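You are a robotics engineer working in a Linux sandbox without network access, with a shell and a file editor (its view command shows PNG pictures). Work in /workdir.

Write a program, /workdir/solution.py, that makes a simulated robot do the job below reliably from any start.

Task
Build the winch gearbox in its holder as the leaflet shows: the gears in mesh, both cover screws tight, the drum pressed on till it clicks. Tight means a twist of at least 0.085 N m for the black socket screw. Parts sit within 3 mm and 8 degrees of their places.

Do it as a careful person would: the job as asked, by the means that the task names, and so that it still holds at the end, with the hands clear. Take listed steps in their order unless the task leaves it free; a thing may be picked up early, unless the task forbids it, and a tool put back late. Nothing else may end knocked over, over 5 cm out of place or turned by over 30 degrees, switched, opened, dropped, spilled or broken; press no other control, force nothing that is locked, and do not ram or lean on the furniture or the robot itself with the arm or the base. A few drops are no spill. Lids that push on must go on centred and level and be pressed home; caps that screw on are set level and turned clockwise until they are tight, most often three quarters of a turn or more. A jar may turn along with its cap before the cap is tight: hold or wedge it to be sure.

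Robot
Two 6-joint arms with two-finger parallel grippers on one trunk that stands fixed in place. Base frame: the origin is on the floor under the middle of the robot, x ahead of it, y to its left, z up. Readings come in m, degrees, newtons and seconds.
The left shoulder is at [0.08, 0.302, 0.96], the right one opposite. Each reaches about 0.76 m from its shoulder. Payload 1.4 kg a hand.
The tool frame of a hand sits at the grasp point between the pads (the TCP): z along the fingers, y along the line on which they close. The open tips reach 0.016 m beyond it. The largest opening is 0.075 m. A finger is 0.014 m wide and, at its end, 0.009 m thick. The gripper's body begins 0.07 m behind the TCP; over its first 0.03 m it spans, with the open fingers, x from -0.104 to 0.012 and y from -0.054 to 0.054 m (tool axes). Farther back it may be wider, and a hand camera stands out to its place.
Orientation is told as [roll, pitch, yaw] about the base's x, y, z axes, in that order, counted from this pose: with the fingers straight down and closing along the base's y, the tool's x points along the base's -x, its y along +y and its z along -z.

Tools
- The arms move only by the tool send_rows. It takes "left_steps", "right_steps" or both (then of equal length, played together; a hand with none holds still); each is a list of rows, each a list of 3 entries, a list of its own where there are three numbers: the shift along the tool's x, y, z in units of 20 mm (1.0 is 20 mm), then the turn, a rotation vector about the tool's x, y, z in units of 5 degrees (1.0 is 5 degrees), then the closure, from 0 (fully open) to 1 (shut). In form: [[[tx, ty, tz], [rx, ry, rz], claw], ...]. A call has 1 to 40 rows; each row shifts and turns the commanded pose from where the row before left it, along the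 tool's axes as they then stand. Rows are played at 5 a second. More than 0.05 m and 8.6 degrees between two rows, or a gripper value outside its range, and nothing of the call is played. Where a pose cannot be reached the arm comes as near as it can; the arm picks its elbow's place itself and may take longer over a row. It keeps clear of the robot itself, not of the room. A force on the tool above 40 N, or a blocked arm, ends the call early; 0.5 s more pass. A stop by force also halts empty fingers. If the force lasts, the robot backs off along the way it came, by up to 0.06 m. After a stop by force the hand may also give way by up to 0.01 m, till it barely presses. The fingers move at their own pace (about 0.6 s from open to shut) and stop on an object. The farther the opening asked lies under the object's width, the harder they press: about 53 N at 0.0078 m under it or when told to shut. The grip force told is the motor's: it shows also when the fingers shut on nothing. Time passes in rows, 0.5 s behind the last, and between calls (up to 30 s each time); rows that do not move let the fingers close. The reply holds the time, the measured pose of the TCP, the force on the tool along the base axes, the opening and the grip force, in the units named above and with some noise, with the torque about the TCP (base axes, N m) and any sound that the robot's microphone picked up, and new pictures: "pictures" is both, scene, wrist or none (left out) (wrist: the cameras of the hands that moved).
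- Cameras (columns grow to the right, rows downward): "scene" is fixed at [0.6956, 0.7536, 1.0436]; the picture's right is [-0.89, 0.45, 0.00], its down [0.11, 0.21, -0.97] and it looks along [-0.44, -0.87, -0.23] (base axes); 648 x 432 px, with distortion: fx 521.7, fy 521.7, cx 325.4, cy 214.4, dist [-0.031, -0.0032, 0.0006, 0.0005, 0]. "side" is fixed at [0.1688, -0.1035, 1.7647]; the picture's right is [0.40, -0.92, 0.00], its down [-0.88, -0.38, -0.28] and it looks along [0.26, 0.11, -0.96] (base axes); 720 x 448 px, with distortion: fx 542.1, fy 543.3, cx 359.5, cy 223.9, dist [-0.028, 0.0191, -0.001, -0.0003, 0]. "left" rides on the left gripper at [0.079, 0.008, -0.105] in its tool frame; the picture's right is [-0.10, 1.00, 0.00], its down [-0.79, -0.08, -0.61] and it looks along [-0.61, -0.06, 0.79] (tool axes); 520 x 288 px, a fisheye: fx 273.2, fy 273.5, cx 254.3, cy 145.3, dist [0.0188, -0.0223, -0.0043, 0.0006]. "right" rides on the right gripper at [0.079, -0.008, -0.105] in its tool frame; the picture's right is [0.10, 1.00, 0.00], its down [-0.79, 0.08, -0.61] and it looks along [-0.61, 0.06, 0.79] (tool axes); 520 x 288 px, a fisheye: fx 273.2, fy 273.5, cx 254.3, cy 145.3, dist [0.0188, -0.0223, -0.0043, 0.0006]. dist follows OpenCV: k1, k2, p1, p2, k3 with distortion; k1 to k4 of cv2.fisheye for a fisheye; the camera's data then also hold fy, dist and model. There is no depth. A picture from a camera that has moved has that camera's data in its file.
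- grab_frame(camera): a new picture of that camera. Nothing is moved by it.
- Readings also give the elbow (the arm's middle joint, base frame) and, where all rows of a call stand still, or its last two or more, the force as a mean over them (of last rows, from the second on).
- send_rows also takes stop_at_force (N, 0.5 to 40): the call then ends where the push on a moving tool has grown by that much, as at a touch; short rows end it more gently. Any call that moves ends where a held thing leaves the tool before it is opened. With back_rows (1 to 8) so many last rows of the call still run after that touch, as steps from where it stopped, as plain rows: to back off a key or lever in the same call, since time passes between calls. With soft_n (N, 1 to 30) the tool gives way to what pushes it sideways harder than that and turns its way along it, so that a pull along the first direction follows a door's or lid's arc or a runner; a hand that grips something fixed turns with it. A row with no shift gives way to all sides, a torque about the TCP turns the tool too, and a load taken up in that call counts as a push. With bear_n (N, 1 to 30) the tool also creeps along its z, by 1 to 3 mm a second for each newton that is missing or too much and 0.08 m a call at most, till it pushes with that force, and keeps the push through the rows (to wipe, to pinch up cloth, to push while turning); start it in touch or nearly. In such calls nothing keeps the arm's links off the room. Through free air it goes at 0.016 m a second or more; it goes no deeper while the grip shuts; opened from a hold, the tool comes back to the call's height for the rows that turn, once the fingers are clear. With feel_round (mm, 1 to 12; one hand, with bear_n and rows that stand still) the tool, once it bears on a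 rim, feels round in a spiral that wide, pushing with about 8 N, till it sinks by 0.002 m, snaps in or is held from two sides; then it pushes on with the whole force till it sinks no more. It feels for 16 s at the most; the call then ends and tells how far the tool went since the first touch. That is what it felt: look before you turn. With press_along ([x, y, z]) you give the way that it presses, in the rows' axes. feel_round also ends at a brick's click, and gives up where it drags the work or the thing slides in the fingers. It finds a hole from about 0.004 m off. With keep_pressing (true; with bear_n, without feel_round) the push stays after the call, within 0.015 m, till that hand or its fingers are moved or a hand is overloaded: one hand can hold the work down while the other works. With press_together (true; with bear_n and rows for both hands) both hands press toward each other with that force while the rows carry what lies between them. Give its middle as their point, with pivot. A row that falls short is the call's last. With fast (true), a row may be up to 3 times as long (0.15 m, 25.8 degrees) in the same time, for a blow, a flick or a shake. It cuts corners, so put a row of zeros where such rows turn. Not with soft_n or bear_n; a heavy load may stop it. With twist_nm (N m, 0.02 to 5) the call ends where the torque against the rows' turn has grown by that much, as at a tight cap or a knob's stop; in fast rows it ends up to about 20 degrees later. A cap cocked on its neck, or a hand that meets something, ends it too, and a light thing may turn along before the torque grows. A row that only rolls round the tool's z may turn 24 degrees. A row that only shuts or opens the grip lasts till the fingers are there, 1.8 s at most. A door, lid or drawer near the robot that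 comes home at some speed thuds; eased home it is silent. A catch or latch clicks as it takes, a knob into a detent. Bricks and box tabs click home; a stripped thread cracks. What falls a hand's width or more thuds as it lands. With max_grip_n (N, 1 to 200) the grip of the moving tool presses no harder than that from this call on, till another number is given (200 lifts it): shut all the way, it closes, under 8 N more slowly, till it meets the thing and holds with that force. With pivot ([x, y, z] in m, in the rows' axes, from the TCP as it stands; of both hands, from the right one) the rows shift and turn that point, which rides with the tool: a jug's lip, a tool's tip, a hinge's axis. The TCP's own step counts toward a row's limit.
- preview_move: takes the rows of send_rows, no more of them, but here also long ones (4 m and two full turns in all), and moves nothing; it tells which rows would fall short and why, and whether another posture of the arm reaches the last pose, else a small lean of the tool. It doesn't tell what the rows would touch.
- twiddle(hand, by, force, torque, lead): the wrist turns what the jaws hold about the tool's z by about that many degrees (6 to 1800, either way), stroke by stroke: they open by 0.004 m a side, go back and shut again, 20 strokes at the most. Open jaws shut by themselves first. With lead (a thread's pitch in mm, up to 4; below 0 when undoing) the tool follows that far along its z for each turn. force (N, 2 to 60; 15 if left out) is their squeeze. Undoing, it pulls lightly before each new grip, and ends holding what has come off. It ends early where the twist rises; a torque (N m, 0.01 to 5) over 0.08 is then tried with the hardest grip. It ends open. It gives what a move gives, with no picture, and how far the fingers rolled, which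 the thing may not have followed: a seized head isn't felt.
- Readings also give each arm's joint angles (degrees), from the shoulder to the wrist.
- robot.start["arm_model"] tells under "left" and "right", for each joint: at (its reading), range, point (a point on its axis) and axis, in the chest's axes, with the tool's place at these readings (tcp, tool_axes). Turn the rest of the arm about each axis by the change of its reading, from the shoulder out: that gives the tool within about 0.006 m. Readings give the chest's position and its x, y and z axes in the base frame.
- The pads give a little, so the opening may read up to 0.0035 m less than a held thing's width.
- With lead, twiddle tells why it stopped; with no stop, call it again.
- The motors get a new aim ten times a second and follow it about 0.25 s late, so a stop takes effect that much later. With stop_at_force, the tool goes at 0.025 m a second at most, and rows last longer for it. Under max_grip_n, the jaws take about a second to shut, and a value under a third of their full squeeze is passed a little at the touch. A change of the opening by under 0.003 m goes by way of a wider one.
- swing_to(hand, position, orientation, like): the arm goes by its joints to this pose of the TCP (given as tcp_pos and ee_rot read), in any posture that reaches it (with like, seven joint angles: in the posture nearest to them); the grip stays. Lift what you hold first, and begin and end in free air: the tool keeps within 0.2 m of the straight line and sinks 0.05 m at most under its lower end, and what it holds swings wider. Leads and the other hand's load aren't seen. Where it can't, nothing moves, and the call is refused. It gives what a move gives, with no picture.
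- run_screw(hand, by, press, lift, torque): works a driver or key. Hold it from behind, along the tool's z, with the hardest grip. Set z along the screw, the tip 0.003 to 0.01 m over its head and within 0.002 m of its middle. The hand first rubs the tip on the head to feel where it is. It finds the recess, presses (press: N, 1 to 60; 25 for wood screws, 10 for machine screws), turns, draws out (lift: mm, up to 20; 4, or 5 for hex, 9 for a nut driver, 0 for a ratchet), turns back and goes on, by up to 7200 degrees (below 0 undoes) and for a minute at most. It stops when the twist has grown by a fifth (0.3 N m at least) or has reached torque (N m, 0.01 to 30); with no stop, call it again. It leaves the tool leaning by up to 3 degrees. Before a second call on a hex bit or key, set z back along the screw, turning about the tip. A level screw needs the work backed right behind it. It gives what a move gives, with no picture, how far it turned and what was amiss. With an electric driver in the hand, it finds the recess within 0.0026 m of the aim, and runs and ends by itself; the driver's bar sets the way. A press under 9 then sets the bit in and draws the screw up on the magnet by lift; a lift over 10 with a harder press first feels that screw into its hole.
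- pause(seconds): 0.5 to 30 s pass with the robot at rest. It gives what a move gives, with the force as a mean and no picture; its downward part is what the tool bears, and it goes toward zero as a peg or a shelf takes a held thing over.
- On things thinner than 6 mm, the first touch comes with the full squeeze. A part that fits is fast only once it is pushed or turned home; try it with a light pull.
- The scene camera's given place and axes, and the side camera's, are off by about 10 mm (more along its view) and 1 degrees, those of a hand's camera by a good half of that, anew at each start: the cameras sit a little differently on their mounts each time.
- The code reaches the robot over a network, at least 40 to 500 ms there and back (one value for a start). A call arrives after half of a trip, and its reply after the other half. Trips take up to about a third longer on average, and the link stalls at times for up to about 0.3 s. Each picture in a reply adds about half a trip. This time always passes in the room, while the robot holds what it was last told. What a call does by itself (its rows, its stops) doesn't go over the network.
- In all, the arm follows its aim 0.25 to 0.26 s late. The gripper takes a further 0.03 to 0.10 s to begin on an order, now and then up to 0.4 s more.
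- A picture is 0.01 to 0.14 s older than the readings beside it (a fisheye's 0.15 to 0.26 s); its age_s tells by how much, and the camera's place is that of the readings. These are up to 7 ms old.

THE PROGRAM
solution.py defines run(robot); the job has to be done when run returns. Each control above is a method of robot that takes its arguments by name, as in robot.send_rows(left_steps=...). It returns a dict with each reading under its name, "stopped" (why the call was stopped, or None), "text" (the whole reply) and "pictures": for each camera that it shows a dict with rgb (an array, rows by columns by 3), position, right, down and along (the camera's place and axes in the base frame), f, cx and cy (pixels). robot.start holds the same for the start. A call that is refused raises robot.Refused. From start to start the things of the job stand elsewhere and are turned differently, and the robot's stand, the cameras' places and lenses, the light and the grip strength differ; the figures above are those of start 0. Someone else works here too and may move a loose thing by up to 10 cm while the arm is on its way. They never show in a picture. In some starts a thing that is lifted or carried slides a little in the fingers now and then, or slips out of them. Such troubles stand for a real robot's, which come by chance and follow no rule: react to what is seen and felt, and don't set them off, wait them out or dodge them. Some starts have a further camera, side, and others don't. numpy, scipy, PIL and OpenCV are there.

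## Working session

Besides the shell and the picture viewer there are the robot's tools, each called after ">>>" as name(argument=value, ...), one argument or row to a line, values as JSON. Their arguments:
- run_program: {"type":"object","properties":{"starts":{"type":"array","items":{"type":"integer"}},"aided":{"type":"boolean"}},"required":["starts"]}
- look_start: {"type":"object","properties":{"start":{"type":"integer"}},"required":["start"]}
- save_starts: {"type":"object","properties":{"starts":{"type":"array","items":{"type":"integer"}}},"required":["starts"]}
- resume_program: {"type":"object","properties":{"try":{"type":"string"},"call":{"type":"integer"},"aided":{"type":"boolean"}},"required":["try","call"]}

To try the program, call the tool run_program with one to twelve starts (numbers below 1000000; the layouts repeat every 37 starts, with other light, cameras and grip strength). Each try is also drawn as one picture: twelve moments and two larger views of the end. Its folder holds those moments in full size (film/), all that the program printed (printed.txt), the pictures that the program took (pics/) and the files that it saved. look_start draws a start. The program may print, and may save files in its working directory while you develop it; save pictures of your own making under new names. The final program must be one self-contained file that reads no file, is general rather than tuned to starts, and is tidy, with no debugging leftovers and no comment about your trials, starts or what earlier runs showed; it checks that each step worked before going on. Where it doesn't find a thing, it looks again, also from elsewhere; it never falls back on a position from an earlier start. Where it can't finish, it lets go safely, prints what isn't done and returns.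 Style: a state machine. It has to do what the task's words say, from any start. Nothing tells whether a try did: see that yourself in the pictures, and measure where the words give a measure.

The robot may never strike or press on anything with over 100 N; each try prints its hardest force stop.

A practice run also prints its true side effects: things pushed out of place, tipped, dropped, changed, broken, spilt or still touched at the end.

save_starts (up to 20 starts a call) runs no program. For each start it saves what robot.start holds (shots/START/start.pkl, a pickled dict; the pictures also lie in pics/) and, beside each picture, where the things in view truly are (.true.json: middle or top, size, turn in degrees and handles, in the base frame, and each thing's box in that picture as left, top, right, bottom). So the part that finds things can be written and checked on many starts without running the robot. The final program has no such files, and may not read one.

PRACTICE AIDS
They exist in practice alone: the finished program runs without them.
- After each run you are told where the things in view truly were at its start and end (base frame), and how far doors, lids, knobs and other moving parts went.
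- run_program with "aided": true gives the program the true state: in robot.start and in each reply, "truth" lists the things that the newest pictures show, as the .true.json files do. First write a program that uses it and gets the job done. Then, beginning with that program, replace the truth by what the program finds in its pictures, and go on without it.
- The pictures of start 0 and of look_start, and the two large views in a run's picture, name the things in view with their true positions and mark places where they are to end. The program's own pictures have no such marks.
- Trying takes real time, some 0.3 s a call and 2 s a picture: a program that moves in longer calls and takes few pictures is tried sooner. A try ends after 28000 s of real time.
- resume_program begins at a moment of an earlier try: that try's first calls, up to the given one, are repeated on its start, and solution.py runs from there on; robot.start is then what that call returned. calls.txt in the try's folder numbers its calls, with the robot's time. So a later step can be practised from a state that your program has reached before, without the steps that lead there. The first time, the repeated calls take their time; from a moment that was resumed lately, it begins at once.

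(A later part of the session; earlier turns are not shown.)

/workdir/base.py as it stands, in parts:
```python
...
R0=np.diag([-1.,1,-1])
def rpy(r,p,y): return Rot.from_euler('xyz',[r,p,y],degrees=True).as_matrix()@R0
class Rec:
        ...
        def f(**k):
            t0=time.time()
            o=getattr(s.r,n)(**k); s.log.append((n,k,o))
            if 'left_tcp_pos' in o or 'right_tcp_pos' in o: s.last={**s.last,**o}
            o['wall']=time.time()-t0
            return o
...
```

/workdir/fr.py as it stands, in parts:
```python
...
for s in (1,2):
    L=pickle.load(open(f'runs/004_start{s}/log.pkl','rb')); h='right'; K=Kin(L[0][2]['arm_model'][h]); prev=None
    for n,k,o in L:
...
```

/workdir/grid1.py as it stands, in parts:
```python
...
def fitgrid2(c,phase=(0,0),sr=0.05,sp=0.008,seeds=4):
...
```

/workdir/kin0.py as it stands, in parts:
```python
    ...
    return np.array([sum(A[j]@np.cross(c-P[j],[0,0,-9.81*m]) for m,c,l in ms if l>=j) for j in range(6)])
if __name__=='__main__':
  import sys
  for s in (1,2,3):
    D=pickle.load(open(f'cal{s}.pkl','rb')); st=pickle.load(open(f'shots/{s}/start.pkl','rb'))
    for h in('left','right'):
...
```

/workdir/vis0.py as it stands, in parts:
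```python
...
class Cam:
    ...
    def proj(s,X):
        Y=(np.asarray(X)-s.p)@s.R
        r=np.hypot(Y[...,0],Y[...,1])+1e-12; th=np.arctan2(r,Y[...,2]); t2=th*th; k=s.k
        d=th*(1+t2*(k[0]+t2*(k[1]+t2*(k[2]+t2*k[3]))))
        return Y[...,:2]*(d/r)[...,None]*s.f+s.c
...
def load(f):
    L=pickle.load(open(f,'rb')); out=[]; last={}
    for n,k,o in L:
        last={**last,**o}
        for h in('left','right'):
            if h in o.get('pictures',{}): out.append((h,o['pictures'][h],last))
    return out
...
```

View /workdir/v/a.png

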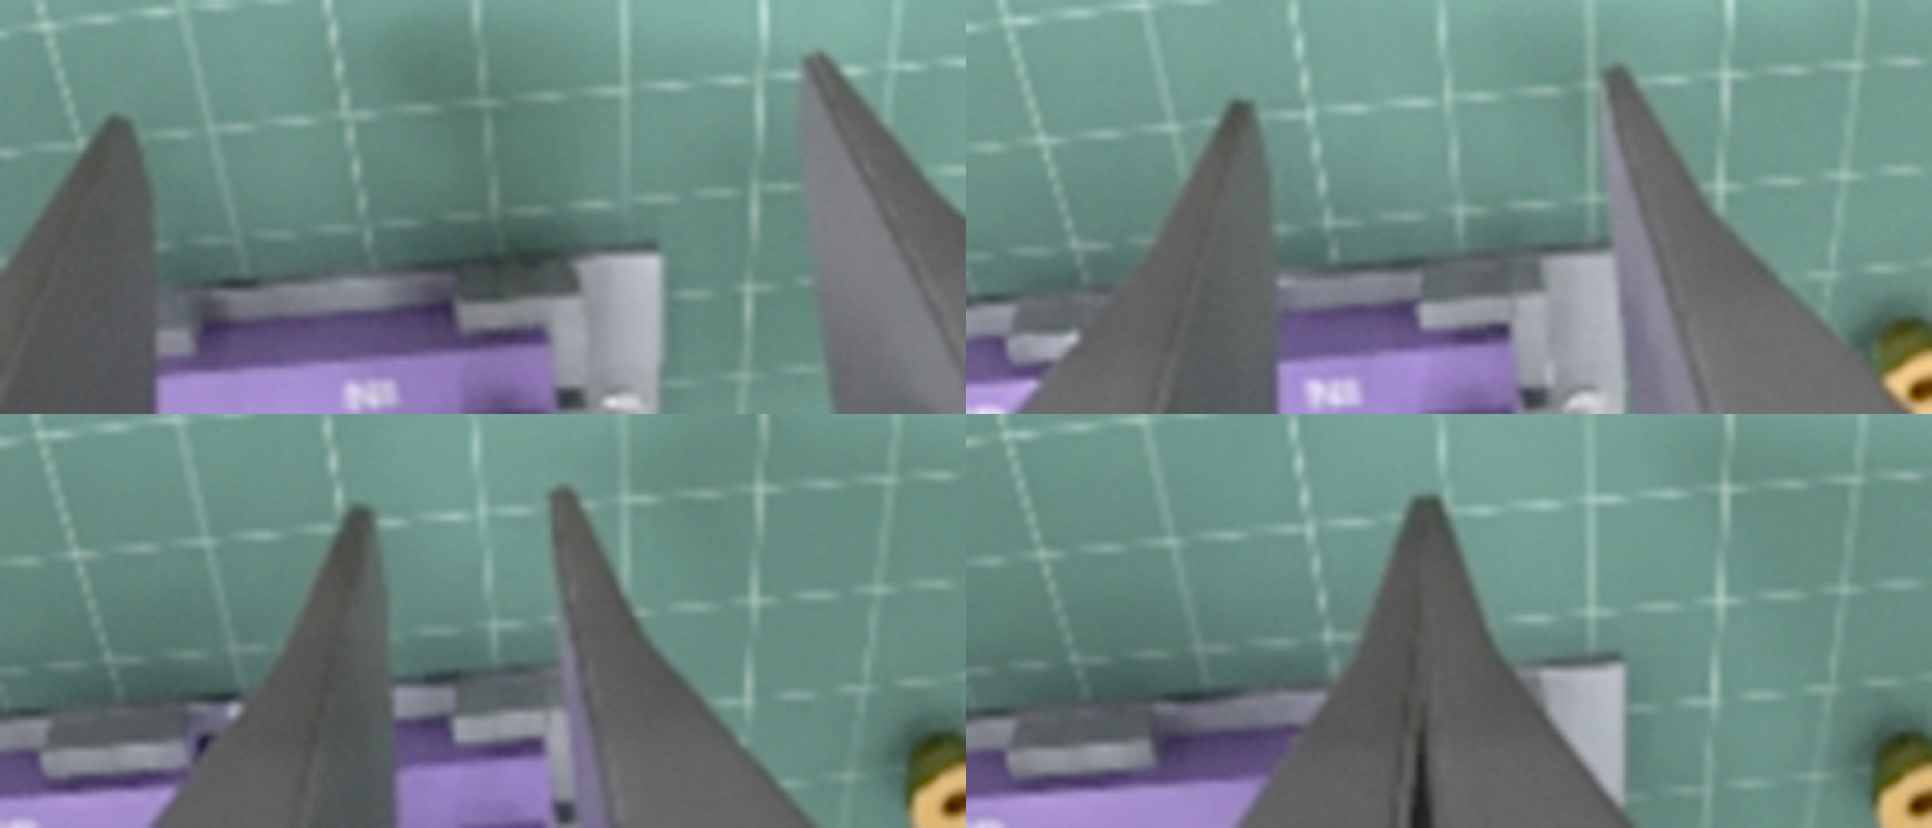

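View /workdir/v/b.png

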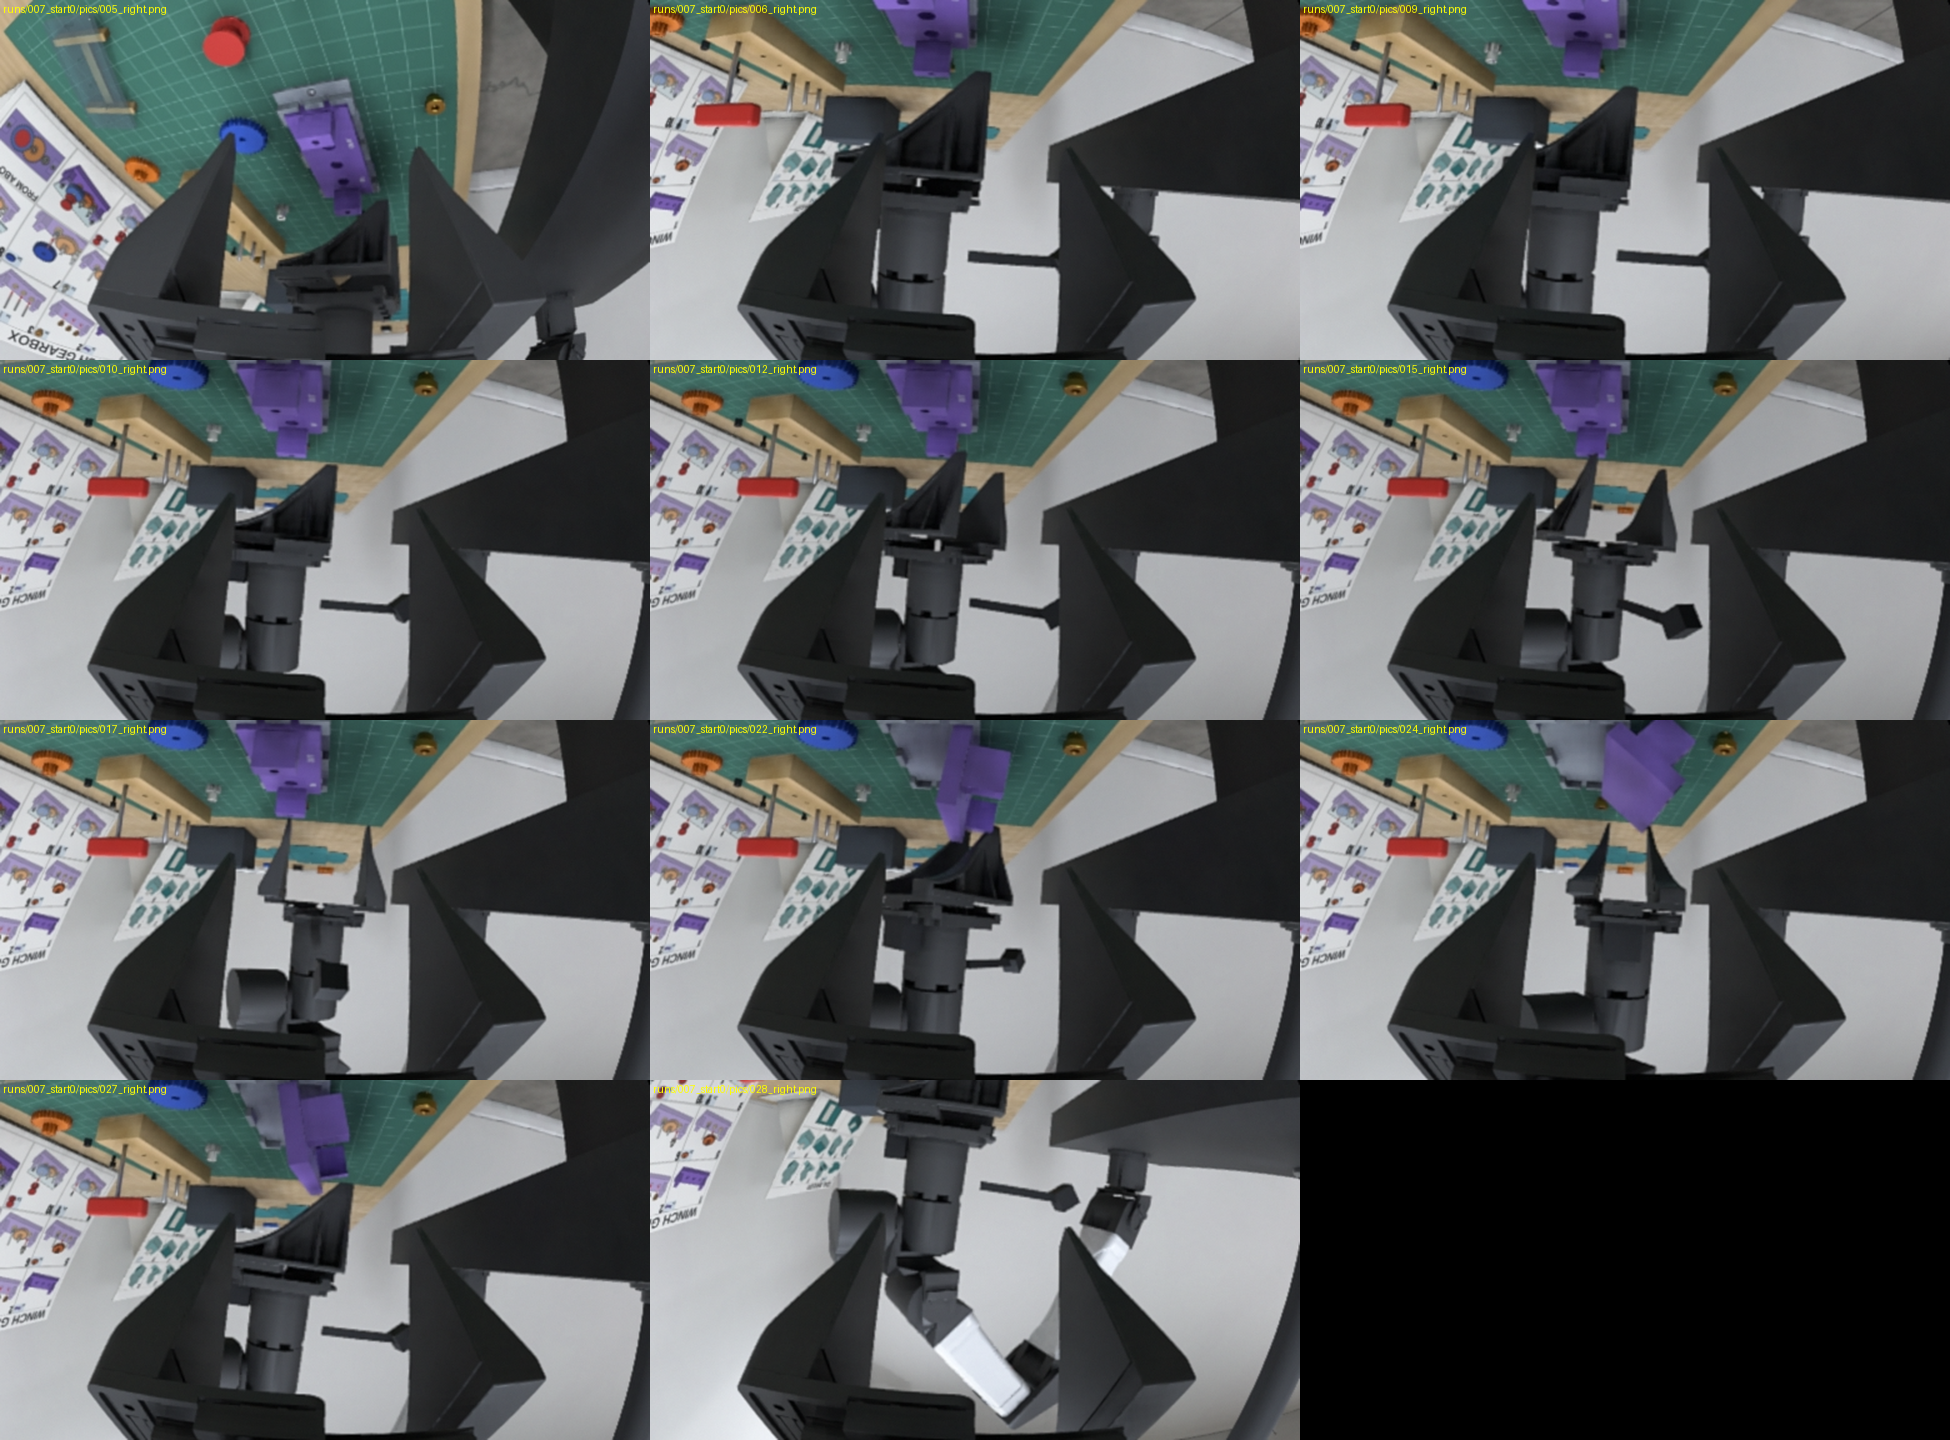

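```bash
cd /workdir
cat > g1.py <<'E'
from grid1 import *
from base import rpy
P=load('runs/007_start0/log.pkl')
out=[]
lp=None
for i,(h,pic,o) in enumerate(P):
    c=Cam(pic); f=fitgrid2(c,phase=(0.0,0.0))
    if f: print(i,h,np.round(np.degrees(Rot.from_matrix(f['R']@c.R.T).as_rotvec()),2),np.round((f['p']-c.p)*1e3,1),f['n'],round(f['frac'],2),o['left_ee_rot'],o['left_gripper_width'])
    if f and f['frac']>0.7: c.R,c.p=f['R'],f['p']
    out.append(c)
pickle.dump(out,open('g1.pkl','wb'))
E
python3 g1.py
```

```text
0 left [0.98 2.04 1.09] [-5.1  7.2 -1.7] 1334 0.92 [-0.1, -0.3, -0.3] 0.0751
2 right [-1.36 -0.96 -0.89] [-8.  -8.8 -0.7] 2168 0.94 [-0.1, -0.3, -0.3] 0.0751
3 left [2.26 1.34 0.97] [-5.8  8.  -2.6] 3541 0.92 [-0.1, 0.1, 0.0] 0.0751
4 left [2.64 0.94 1.04] [-4.7 -9.6 -3.5] 5464 0.93 [-0.2, 0.2, -0.3] 0.0751
5 right [-1.52 -0.93 -1.69] [-9.7 -5.9  4.3] 2876 0.9 [-0.2, 0.2, -0.3] 0.0751
6 right [-1.6   0.26 -1.58] [-9.6 -7.6  4.2] 843 0.87 [-0.2, 0.2, -0.3] 0.0751
7 left [2.72 0.96 1.05] [-4.4 -9.5 -3.8] 5811 0.95 [0.0, 0.2, -0.1] 0.0001
8 right [-1.5  0.2 -1.6] [-9.9 -7.7  3.6] 822 0.87 [0.0, 0.2, -0.1] 0.0001
9 right [-2.02  0.48 -1.6 ] [-9.2 -8.4  4.6] 741 0.87 [0.0, 0.2, -0.1] 0.0001
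10 left [2.43 1.28 0.91] [-4.5 -8.5 -5.9] 4841 0.93 [0.1, 0.2, 29.7] 0.075
11 right [-1.94  0.48 -1.61] [-9.3 -8.4  4.3] 755 0.86 [0.1, 0.2, 29.7] 0.075
12 left [1.78 1.25 0.95] [-5.  -7.4 -7.4] 4380 0.95 [-0.6, 1.1, 59.2] 0.0751
13 right [-1.93  0.53 -1.54] [-8.9 -8.7  4.4] 794 0.88 [-0.6, 1.1, 59.2] 0.0751
14 left [1.55 1.02 0.95] [-6.2 -6.1 -8.9] 3862 0.93 [0.1, 1.3, 86.9] 0.075
15 right [-1.91  0.5  -1.57] [-9.1 -8.7  4.3] 781 0.89 [0.1, 1.3, 86.9] 0.075
16 left [3.33 0.22 1.22] [-5.8 -9.7 -0.4] 5047 0.94 [0.6, 1.4, -47.6] 0.0378
17 right [-2.06  0.45 -1.58] [-9.5 -8.1  4.7] 693 0.89 [0.6, 1.4, -47.6] 0.0378
18 left [ 3.08 -0.38  1.25] [-8.1 -8.6 -0.2] 3311 0.94 [-0.1, 0.0, -92.3] 0.0379
19 right [-1.93  0.35 -1.69] [ 9.6 -8.4  4.1] 528 0.89 [-0.1, 0.0, -92.3] 0.0379
20 right [-1.99  0.41 -1.63] [-9.8 -8.1  4.4] 720 0.91 [-2.1, 3.2, -4.1] 0.0748
```

```bash
cd /workdir; cat > g2.py <<'E'
from grid1 import *
from base import rpy
P=load('runs/007_start0/log.pkl'); C=pickle.load(open('g1.pkl','rb'))
def tool(i):
    c=C[i]; o=P[i][2]; dR=c.R@c.R0.T
    return c.p+dR@(np.array(o['left_tcp_pos'])-c.p0), dR@rpy(*o['left_ee_rot'])
def view(li,ri,axis,off,shift):
    p,R=tool(li); c=C[ri]; c.p=c.p+shift
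    res=0.0003; u=np.arange(-0.13,0.14,res); v=np.arange(-0.2,0.04,res); U,V=np.meshgrid(u,v)
    X=np.stack([U,np.full_like(U,off),V],-1) if axis==0 else np.stack([np.full_like(U,off),U,V],-1)
    uv=c.proj(p+X@R.T).astype(np.float32); im=cv2.remap(c.rgb,uv[...,0],uv[...,1],cv2.INTER_CUBIC); im=np.clip((im/255.)**0.6*280,0,255).astype(np.uint8)
    for k in range(-20,14):
        col=(255,0,0) if k==0 else (255,255,0) if k%5==0 else (0,255,255)
        for m in range(-20,5):
            cv2.circle(im,(int((k*.01+.13)/res),int((m*.01+.2)/res)),2 if k%5==0 or m%5==0 else 1,(255,0,0) if k==0 or m==0 else col,-1)
    return im
sv('v/a.png',np.hstack([view(7,8,0,0,np.array([0.0,0.0,0])),view(14,15,1,0.0,np.array([0.0,0,0]))]))
E
python3 g2.py
```

```text
(no output)
```

View /workdir/v/a.png

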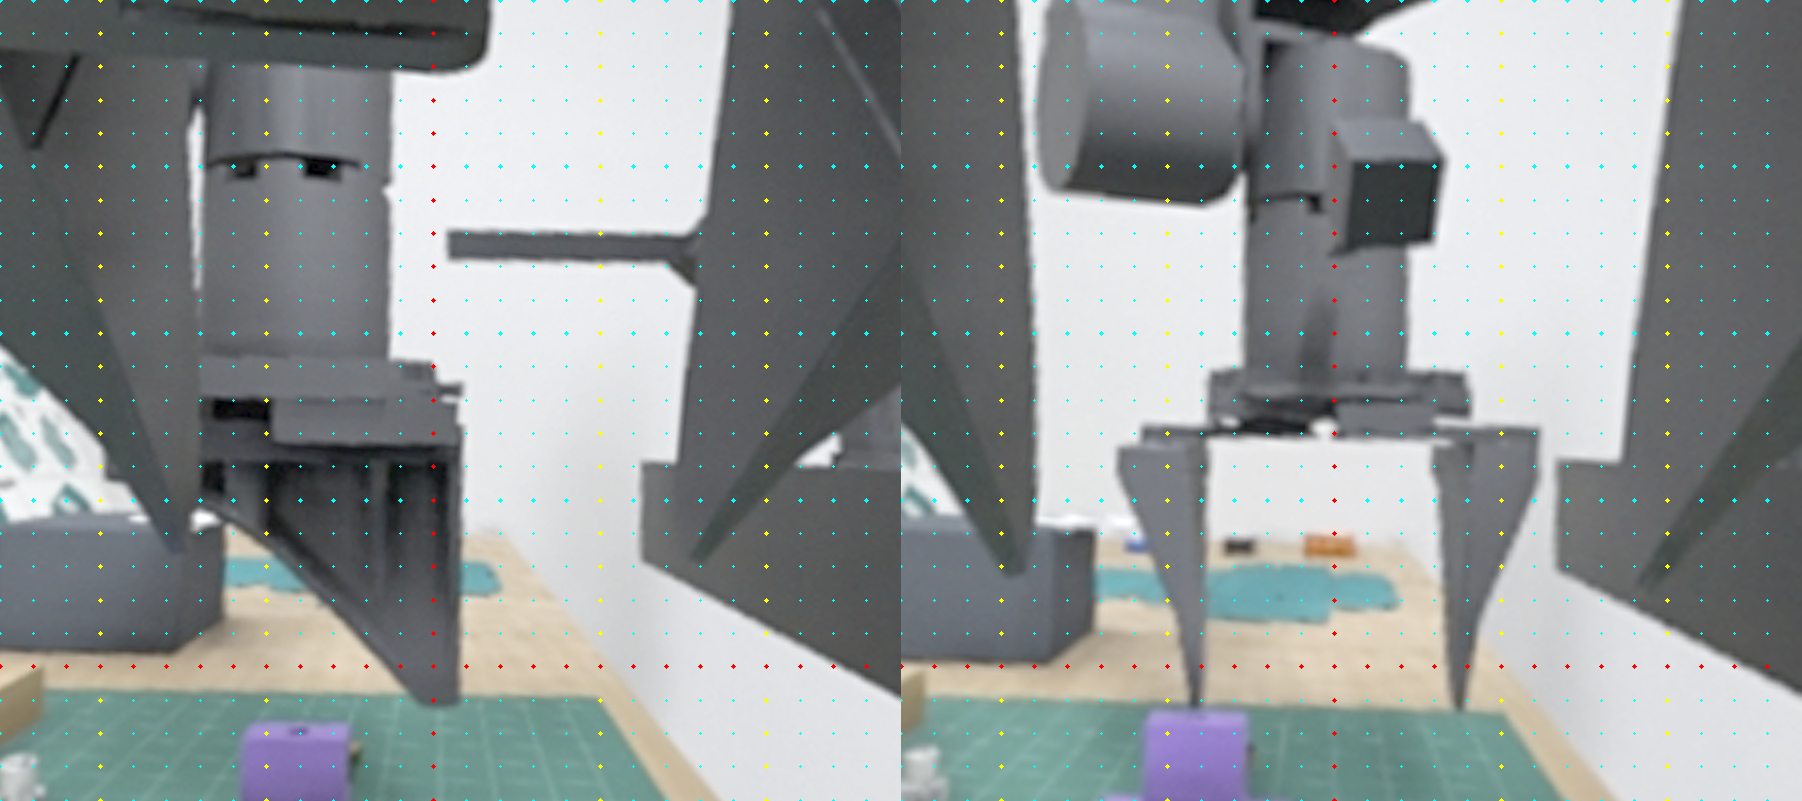

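```bash
cd /workdir
cat > fing.py <<'E'
from vis0 import *
from base import rpy
from scipy.optimize import least_squares
from scipy.sparse import lil_matrix
import glob
def samp(img,uv):
    return cv2.remap(img,uv[...,0].astype(np.float32),uv[...,1].astype(np.float32),cv2.INTER_CUBIC,borderMode=cv2.BORDER_REPLICATE)
def edges(img,uv,n,L):
    t=np.arange(-L-1,L+1.01,0.5); tn=np.c_[-n[:,1],n[:,0]]
    S=sum(samp(img,uv[:,None]+n[:,None]*t[None,:,None]+tn[:,None]*a) for a in(-1,0,1))/3
    D=S[:,2:]-S[:,:-2]; g=np.linalg.norm(D,axis=2)*(D[...,1]>0)
    i=np.argmax(g[:,1:-1]*np.exp(-(t[2:-2]/L)**2/2),1)+1; I=np.arange(len(i)); a,b,c=g[I,i-1],g[I,i],g[I,i+1]
    return t[1:-1][i]+0.25*np.clip((a-c)/np.minimum(a-2*b+c,-1e-6),-1,1), b
ZK=np.array([.016,.008,0,-.008,-.016,-.03,-.045,-.055]); YO=np.array([.0025,.0045,.006,.008,.0115,.0175,.024,.028])
FZ=np.array([.016,.016,.006,-.004,-.014,-.024]); FX=np.array([.007,-.005,-.014,-.023,-.032,-.041]); FY=np.zeros(6)
def model(m,w):
    yo=YO+m[:8]; fx=FX+np.r_[0,m[8:13]]; fy=m[13:19]
    z=np.linspace(.0145,-.045,30); f=lambda z:np.c_[np.full(len(z),.007),np.interp(-z,-ZK,yo),z]
    X=[f(z)];T=[f(z-5e-4)-f(z+5e-4)]
    s=np.linspace(.2,5,25); g=lambda s:np.c_[np.interp(s,range(6),fx),np.interp(s,range(6),fy),np.interp(s,range(6),FZ)]
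    X.append(g(s));T.append(g(s-.05)-g(s+.05))
    X.append(np.array([[.007,(yo[0]+fy[0])/2,.016]]*3));T.append(np.array([[0,1e-3,0]]*3))
    X=np.vstack(X)+[0,w/2,0];T=np.vstack(T); inner=np.r_[np.zeros(30),np.ones(25),np.zeros(3)]>0
    return np.r_[X,X*[1,-1,1]],np.r_[T,-T*[1,-1,1]],np.r_[inner,inner]
def toolcam(pic,o,h):
    c=Cam(pic); R=rpy(*o[h+'_ee_rot']); c.R=R.T@c.R; c.p=np.array([.079,.008 if h=='left' else -.008,-.105]); c.R0=c.R.copy(); c.p0=c.p.copy(); c.img=c.rgb.astype(np.float32); return c
def setc(c,x): c.R=Rot.from_rotvec(x[:3]).as_matrix()@c.R0; c.p=c.p0+x[3:]
def meas(c,w,m,L):
    X,T,inn=model(m,w); uv=c.proj(X); t=c.proj(X+T*.1)-uv; t/=np.linalg.norm(t,axis=1)[:,None]; n=np.c_[t[:,1],-t[:,0]]
    off,s=edges(c.img,uv,n,L); wt=np.clip(s/20,0,1)*(~inn|(w>0.035))
    return uv+n*off[:,None],n,wt
PR=np.r_[[1/.009]*3,[1/.007]*3]
def coarse(c,w,m):
    X,T,inn=model(m,w); best=(-1e9,None); G=cv2.GaussianBlur(np.log(c.img.max(2)+10),(0,0),2)
    for d in np.stack(np.meshgrid(*[np.arange(-.018,.0181,.002)]*3),-1).reshape(-1,3)[::1]:
        if d@d>.022**2: continue
        c.p=c.p0+d; uv=c.proj(X); t=c.proj(X+T*.1)-uv; t/=np.linalg.norm(t,axis=1)[:,None]; n=np.c_[t[:,1],-t[:,0]]
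        v=samp(G,np.stack([uv+3*n,uv-3*n])); s=np.clip(v[0]-v[1],-.4,.4).sum()
        if s>best[0]: best=(s,d)
    return np.r_[0,0,0,best[1]]
if __name__=='__main__':
    groups=[]
    for s in range(37):
        d=pickle.load(open(f'shots/{s}/start.pkl','rb'))
        for h in('left','right'): groups.append([(toolcam(d['pictures'][h],d,h),d[h+'_gripper_width'])])
    P=load('runs/005_start0/log.pkl')
    groups[0]+=[(toolcam(p,o,h),o['left_gripper_width']) for h,p,o in P[2:7]]
    for s in (1,2,3):
        P=load(f'runs/004_start{s}/log.pkl')
        for k,hh in enumerate(('left','right')): groups[2*s+k]+=[(toolcam(p,o,h),o[h+'_gripper_width']) for h,p,o in P if h==hh][1:5]
    for g in groups:
        for c,w in g[1:]: c.R0=g[0][0].R0
    m=np.zeros(19); xs=np.array([coarse(*g[0],m) for g in groups])
    for L in (6,4,3,2,2):
        M=[]
        for gi,g in enumerate(groups):
            for c,w in g: setc(c,xs[gi]); M.append((gi,c,w)+meas(c,w,m,L))
        def res(v):
            m=v[:19]; xs=v[19:].reshape(-1,6); out=[]
            for gi,c,w,q,n,wt in M: setc(c,xs[gi]); out.append(((c.proj(model(m,w)[0])-q)*n).sum(1)*wt/.3)
            return np.r_[np.concatenate(out),(xs*PR).ravel()*2,m/.003]
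        S=lil_matrix((len(M)*116+len(groups)*6+19,19+6*len(groups)))
        for k,mm in enumerate(M): S[k*116:(k+1)*116,:19]=1; S[k*116:(k+1)*116,19+6*mm[0]:25+6*mm[0]]=1
        for k in range(6*len(groups)): S[len(M)*116+k,19+k]=1
        S[-19:,:19]=1
        r=least_squares(res,np.r_[m,xs.ravel()],jac_sparsity=S,loss='soft_l1',x_scale=1e-3,max_nfev=15); m=r.x[:19]; xs=r.x[19:].reshape(-1,6)
        print(L,np.median(np.abs(r.fun[:len(M)*116]))*.3)
    print('yo',(YO+m[:8])*1e3,'fx',(FX+np.r_[0,m[8:13]])*1e3,'fy',m[13:]*1e3)
    print('mean',np.degrees(xs[:,:3].mean(0)),xs[:,3:].mean(0)*1e3,'sd',np.degrees(xs[:,:3].std(0)),xs[:,3:].std(0)*1e3)
    print(np.c_[np.degrees(xs[:8,:3]),xs[:8,3:]*1e3].round(2)); print([round(np.median(np.abs(r.fun[k*116:k*116+116]))*.3,2) for k in range(len(M))])
    pickle.dump((m,xs),open('fing.pkl','wb'))
E
time python3 fing.py
```

```text
6 0.1580051356661368
4 0.10780424077103412
3 0.09988501711285631
2 0.09754885275886772
2 0.09732503305940064
yo [ 2.0611  3.4724  4.9192  6.2256  9.0497 14.9998 21.2327 28.    ] fx [  7.      -3.5338 -13.8508 -22.4978 -31.4239 -40.8039] fy [-0.7032 -0.6573 -0.4767 -0.1192  0.5398  1.2114]
mean [-0.2004 -0.064  -0.0603] [-0.4677 -0.2792  2.8209] sd [0.3463 0.3948 0.2961] [5.8493 3.5873 6.772 ]
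[[ -0.61   0.6    0.05  -2.82   0.09   6.36]
 [ -0.53  -0.01   0.44  -3.18  -2.67   3.62]
 [ -0.31  -0.35  -0.04   4.99   0.46   1.95]
 [ -0.63   0.43   0.02   7.66  -2.85   0.86]
 [ -0.86  -0.01  -0.06   1.67   0.22  -2.5 ]
 [ -0.03  -0.51  -0.   -14.95   4.97  11.73]
 [ -0.53  -0.12  -1.02  -0.04  -3.47  -2.96]
 [ -0.6   -0.35  -0.14   6.32  -0.46  -8.41]]
[np.float64(0.14), np.float64(0.11), np.float64(0.1), np.float64(0.23), np.float64(0.16), np.float64(0.43), np.float64(0.11), np.float64(0.1), np.float64(0.11), np.float64(0.1), np.float64(0.08), np.float64(0.1), np.float64(0.1), np.float64(0.08), np.float64(0.09), np.float64(0.08), np.float64(0.09), np.float64(0.09), np.float64(0.08), np.float64(0.08), np.float64(0.08), np.float64(0.09), np.float64(0.1), np.float64(0.09), np.float64(0.08), np.float64(0.08), np.float64(0.09), np.float64(0.09), np.float64(0.1), np.float64(0.1), np.float64(0.09), np.float64(0.11), np.float64(0.09), np.float64(0.1), np.float64(0.09), np.float64(0.08), np.float64(0.11), np.float64(0.1), np.float64(0.09), np.float64(0.1), np.float64(0.09), np.float64(0.11), np.float64(0.08), np.float64(0.09), np.float64(0.09), np.float64(0.1), np.float64(0.11), np.float64(0.08), np.float64(0.09), np.float64(0.09), np.float64(0.1), np.float64(0.08), np.float64(0.11), np.float64(0.11), np.float64(0.12), np.float64(0.08), np.float64(0.11), np.float64(0.08), np.float64(0.11), np.float64(0.08), np.float64(0.1), np.float64(0.07), np.float64(0.11), np.float64(0.1), np.float64(0.09), np.float64(0.1), np.float64(0.08), np.float64(0.09), np.float64(0.08), np.float64(0.1), np.float64(0.09), np.float64(0.08), np.float64(0.15), np.float64(0.11), np.float64(0.11), np.float64(0.11), np.float64(0.1), np.float64(0.1), np.float64(0.13), np.float64(0.11), np.float64(0.11),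 np.float64(0.08), np.float64(0.11), np.float64(0.13), np.float64(0.12), np.float64(0.11), np.float64(0.11), np.float64(0.11), np.float64(0.11), np.float64(0.09), np.float64(0.1), np.float64(0.23), np.float64(0.09), np.float64(0.09), np.float64(0.1), np.float64(0.09), np.float64(0.1), np.float64(0.1), np.float64(0.09), np.float64(0.09), np.float64(0.1), np.float64(0.1), np.float64(0.08)]
real	3m54.297s
user	4m5.775s
sys	0m1.130s
```

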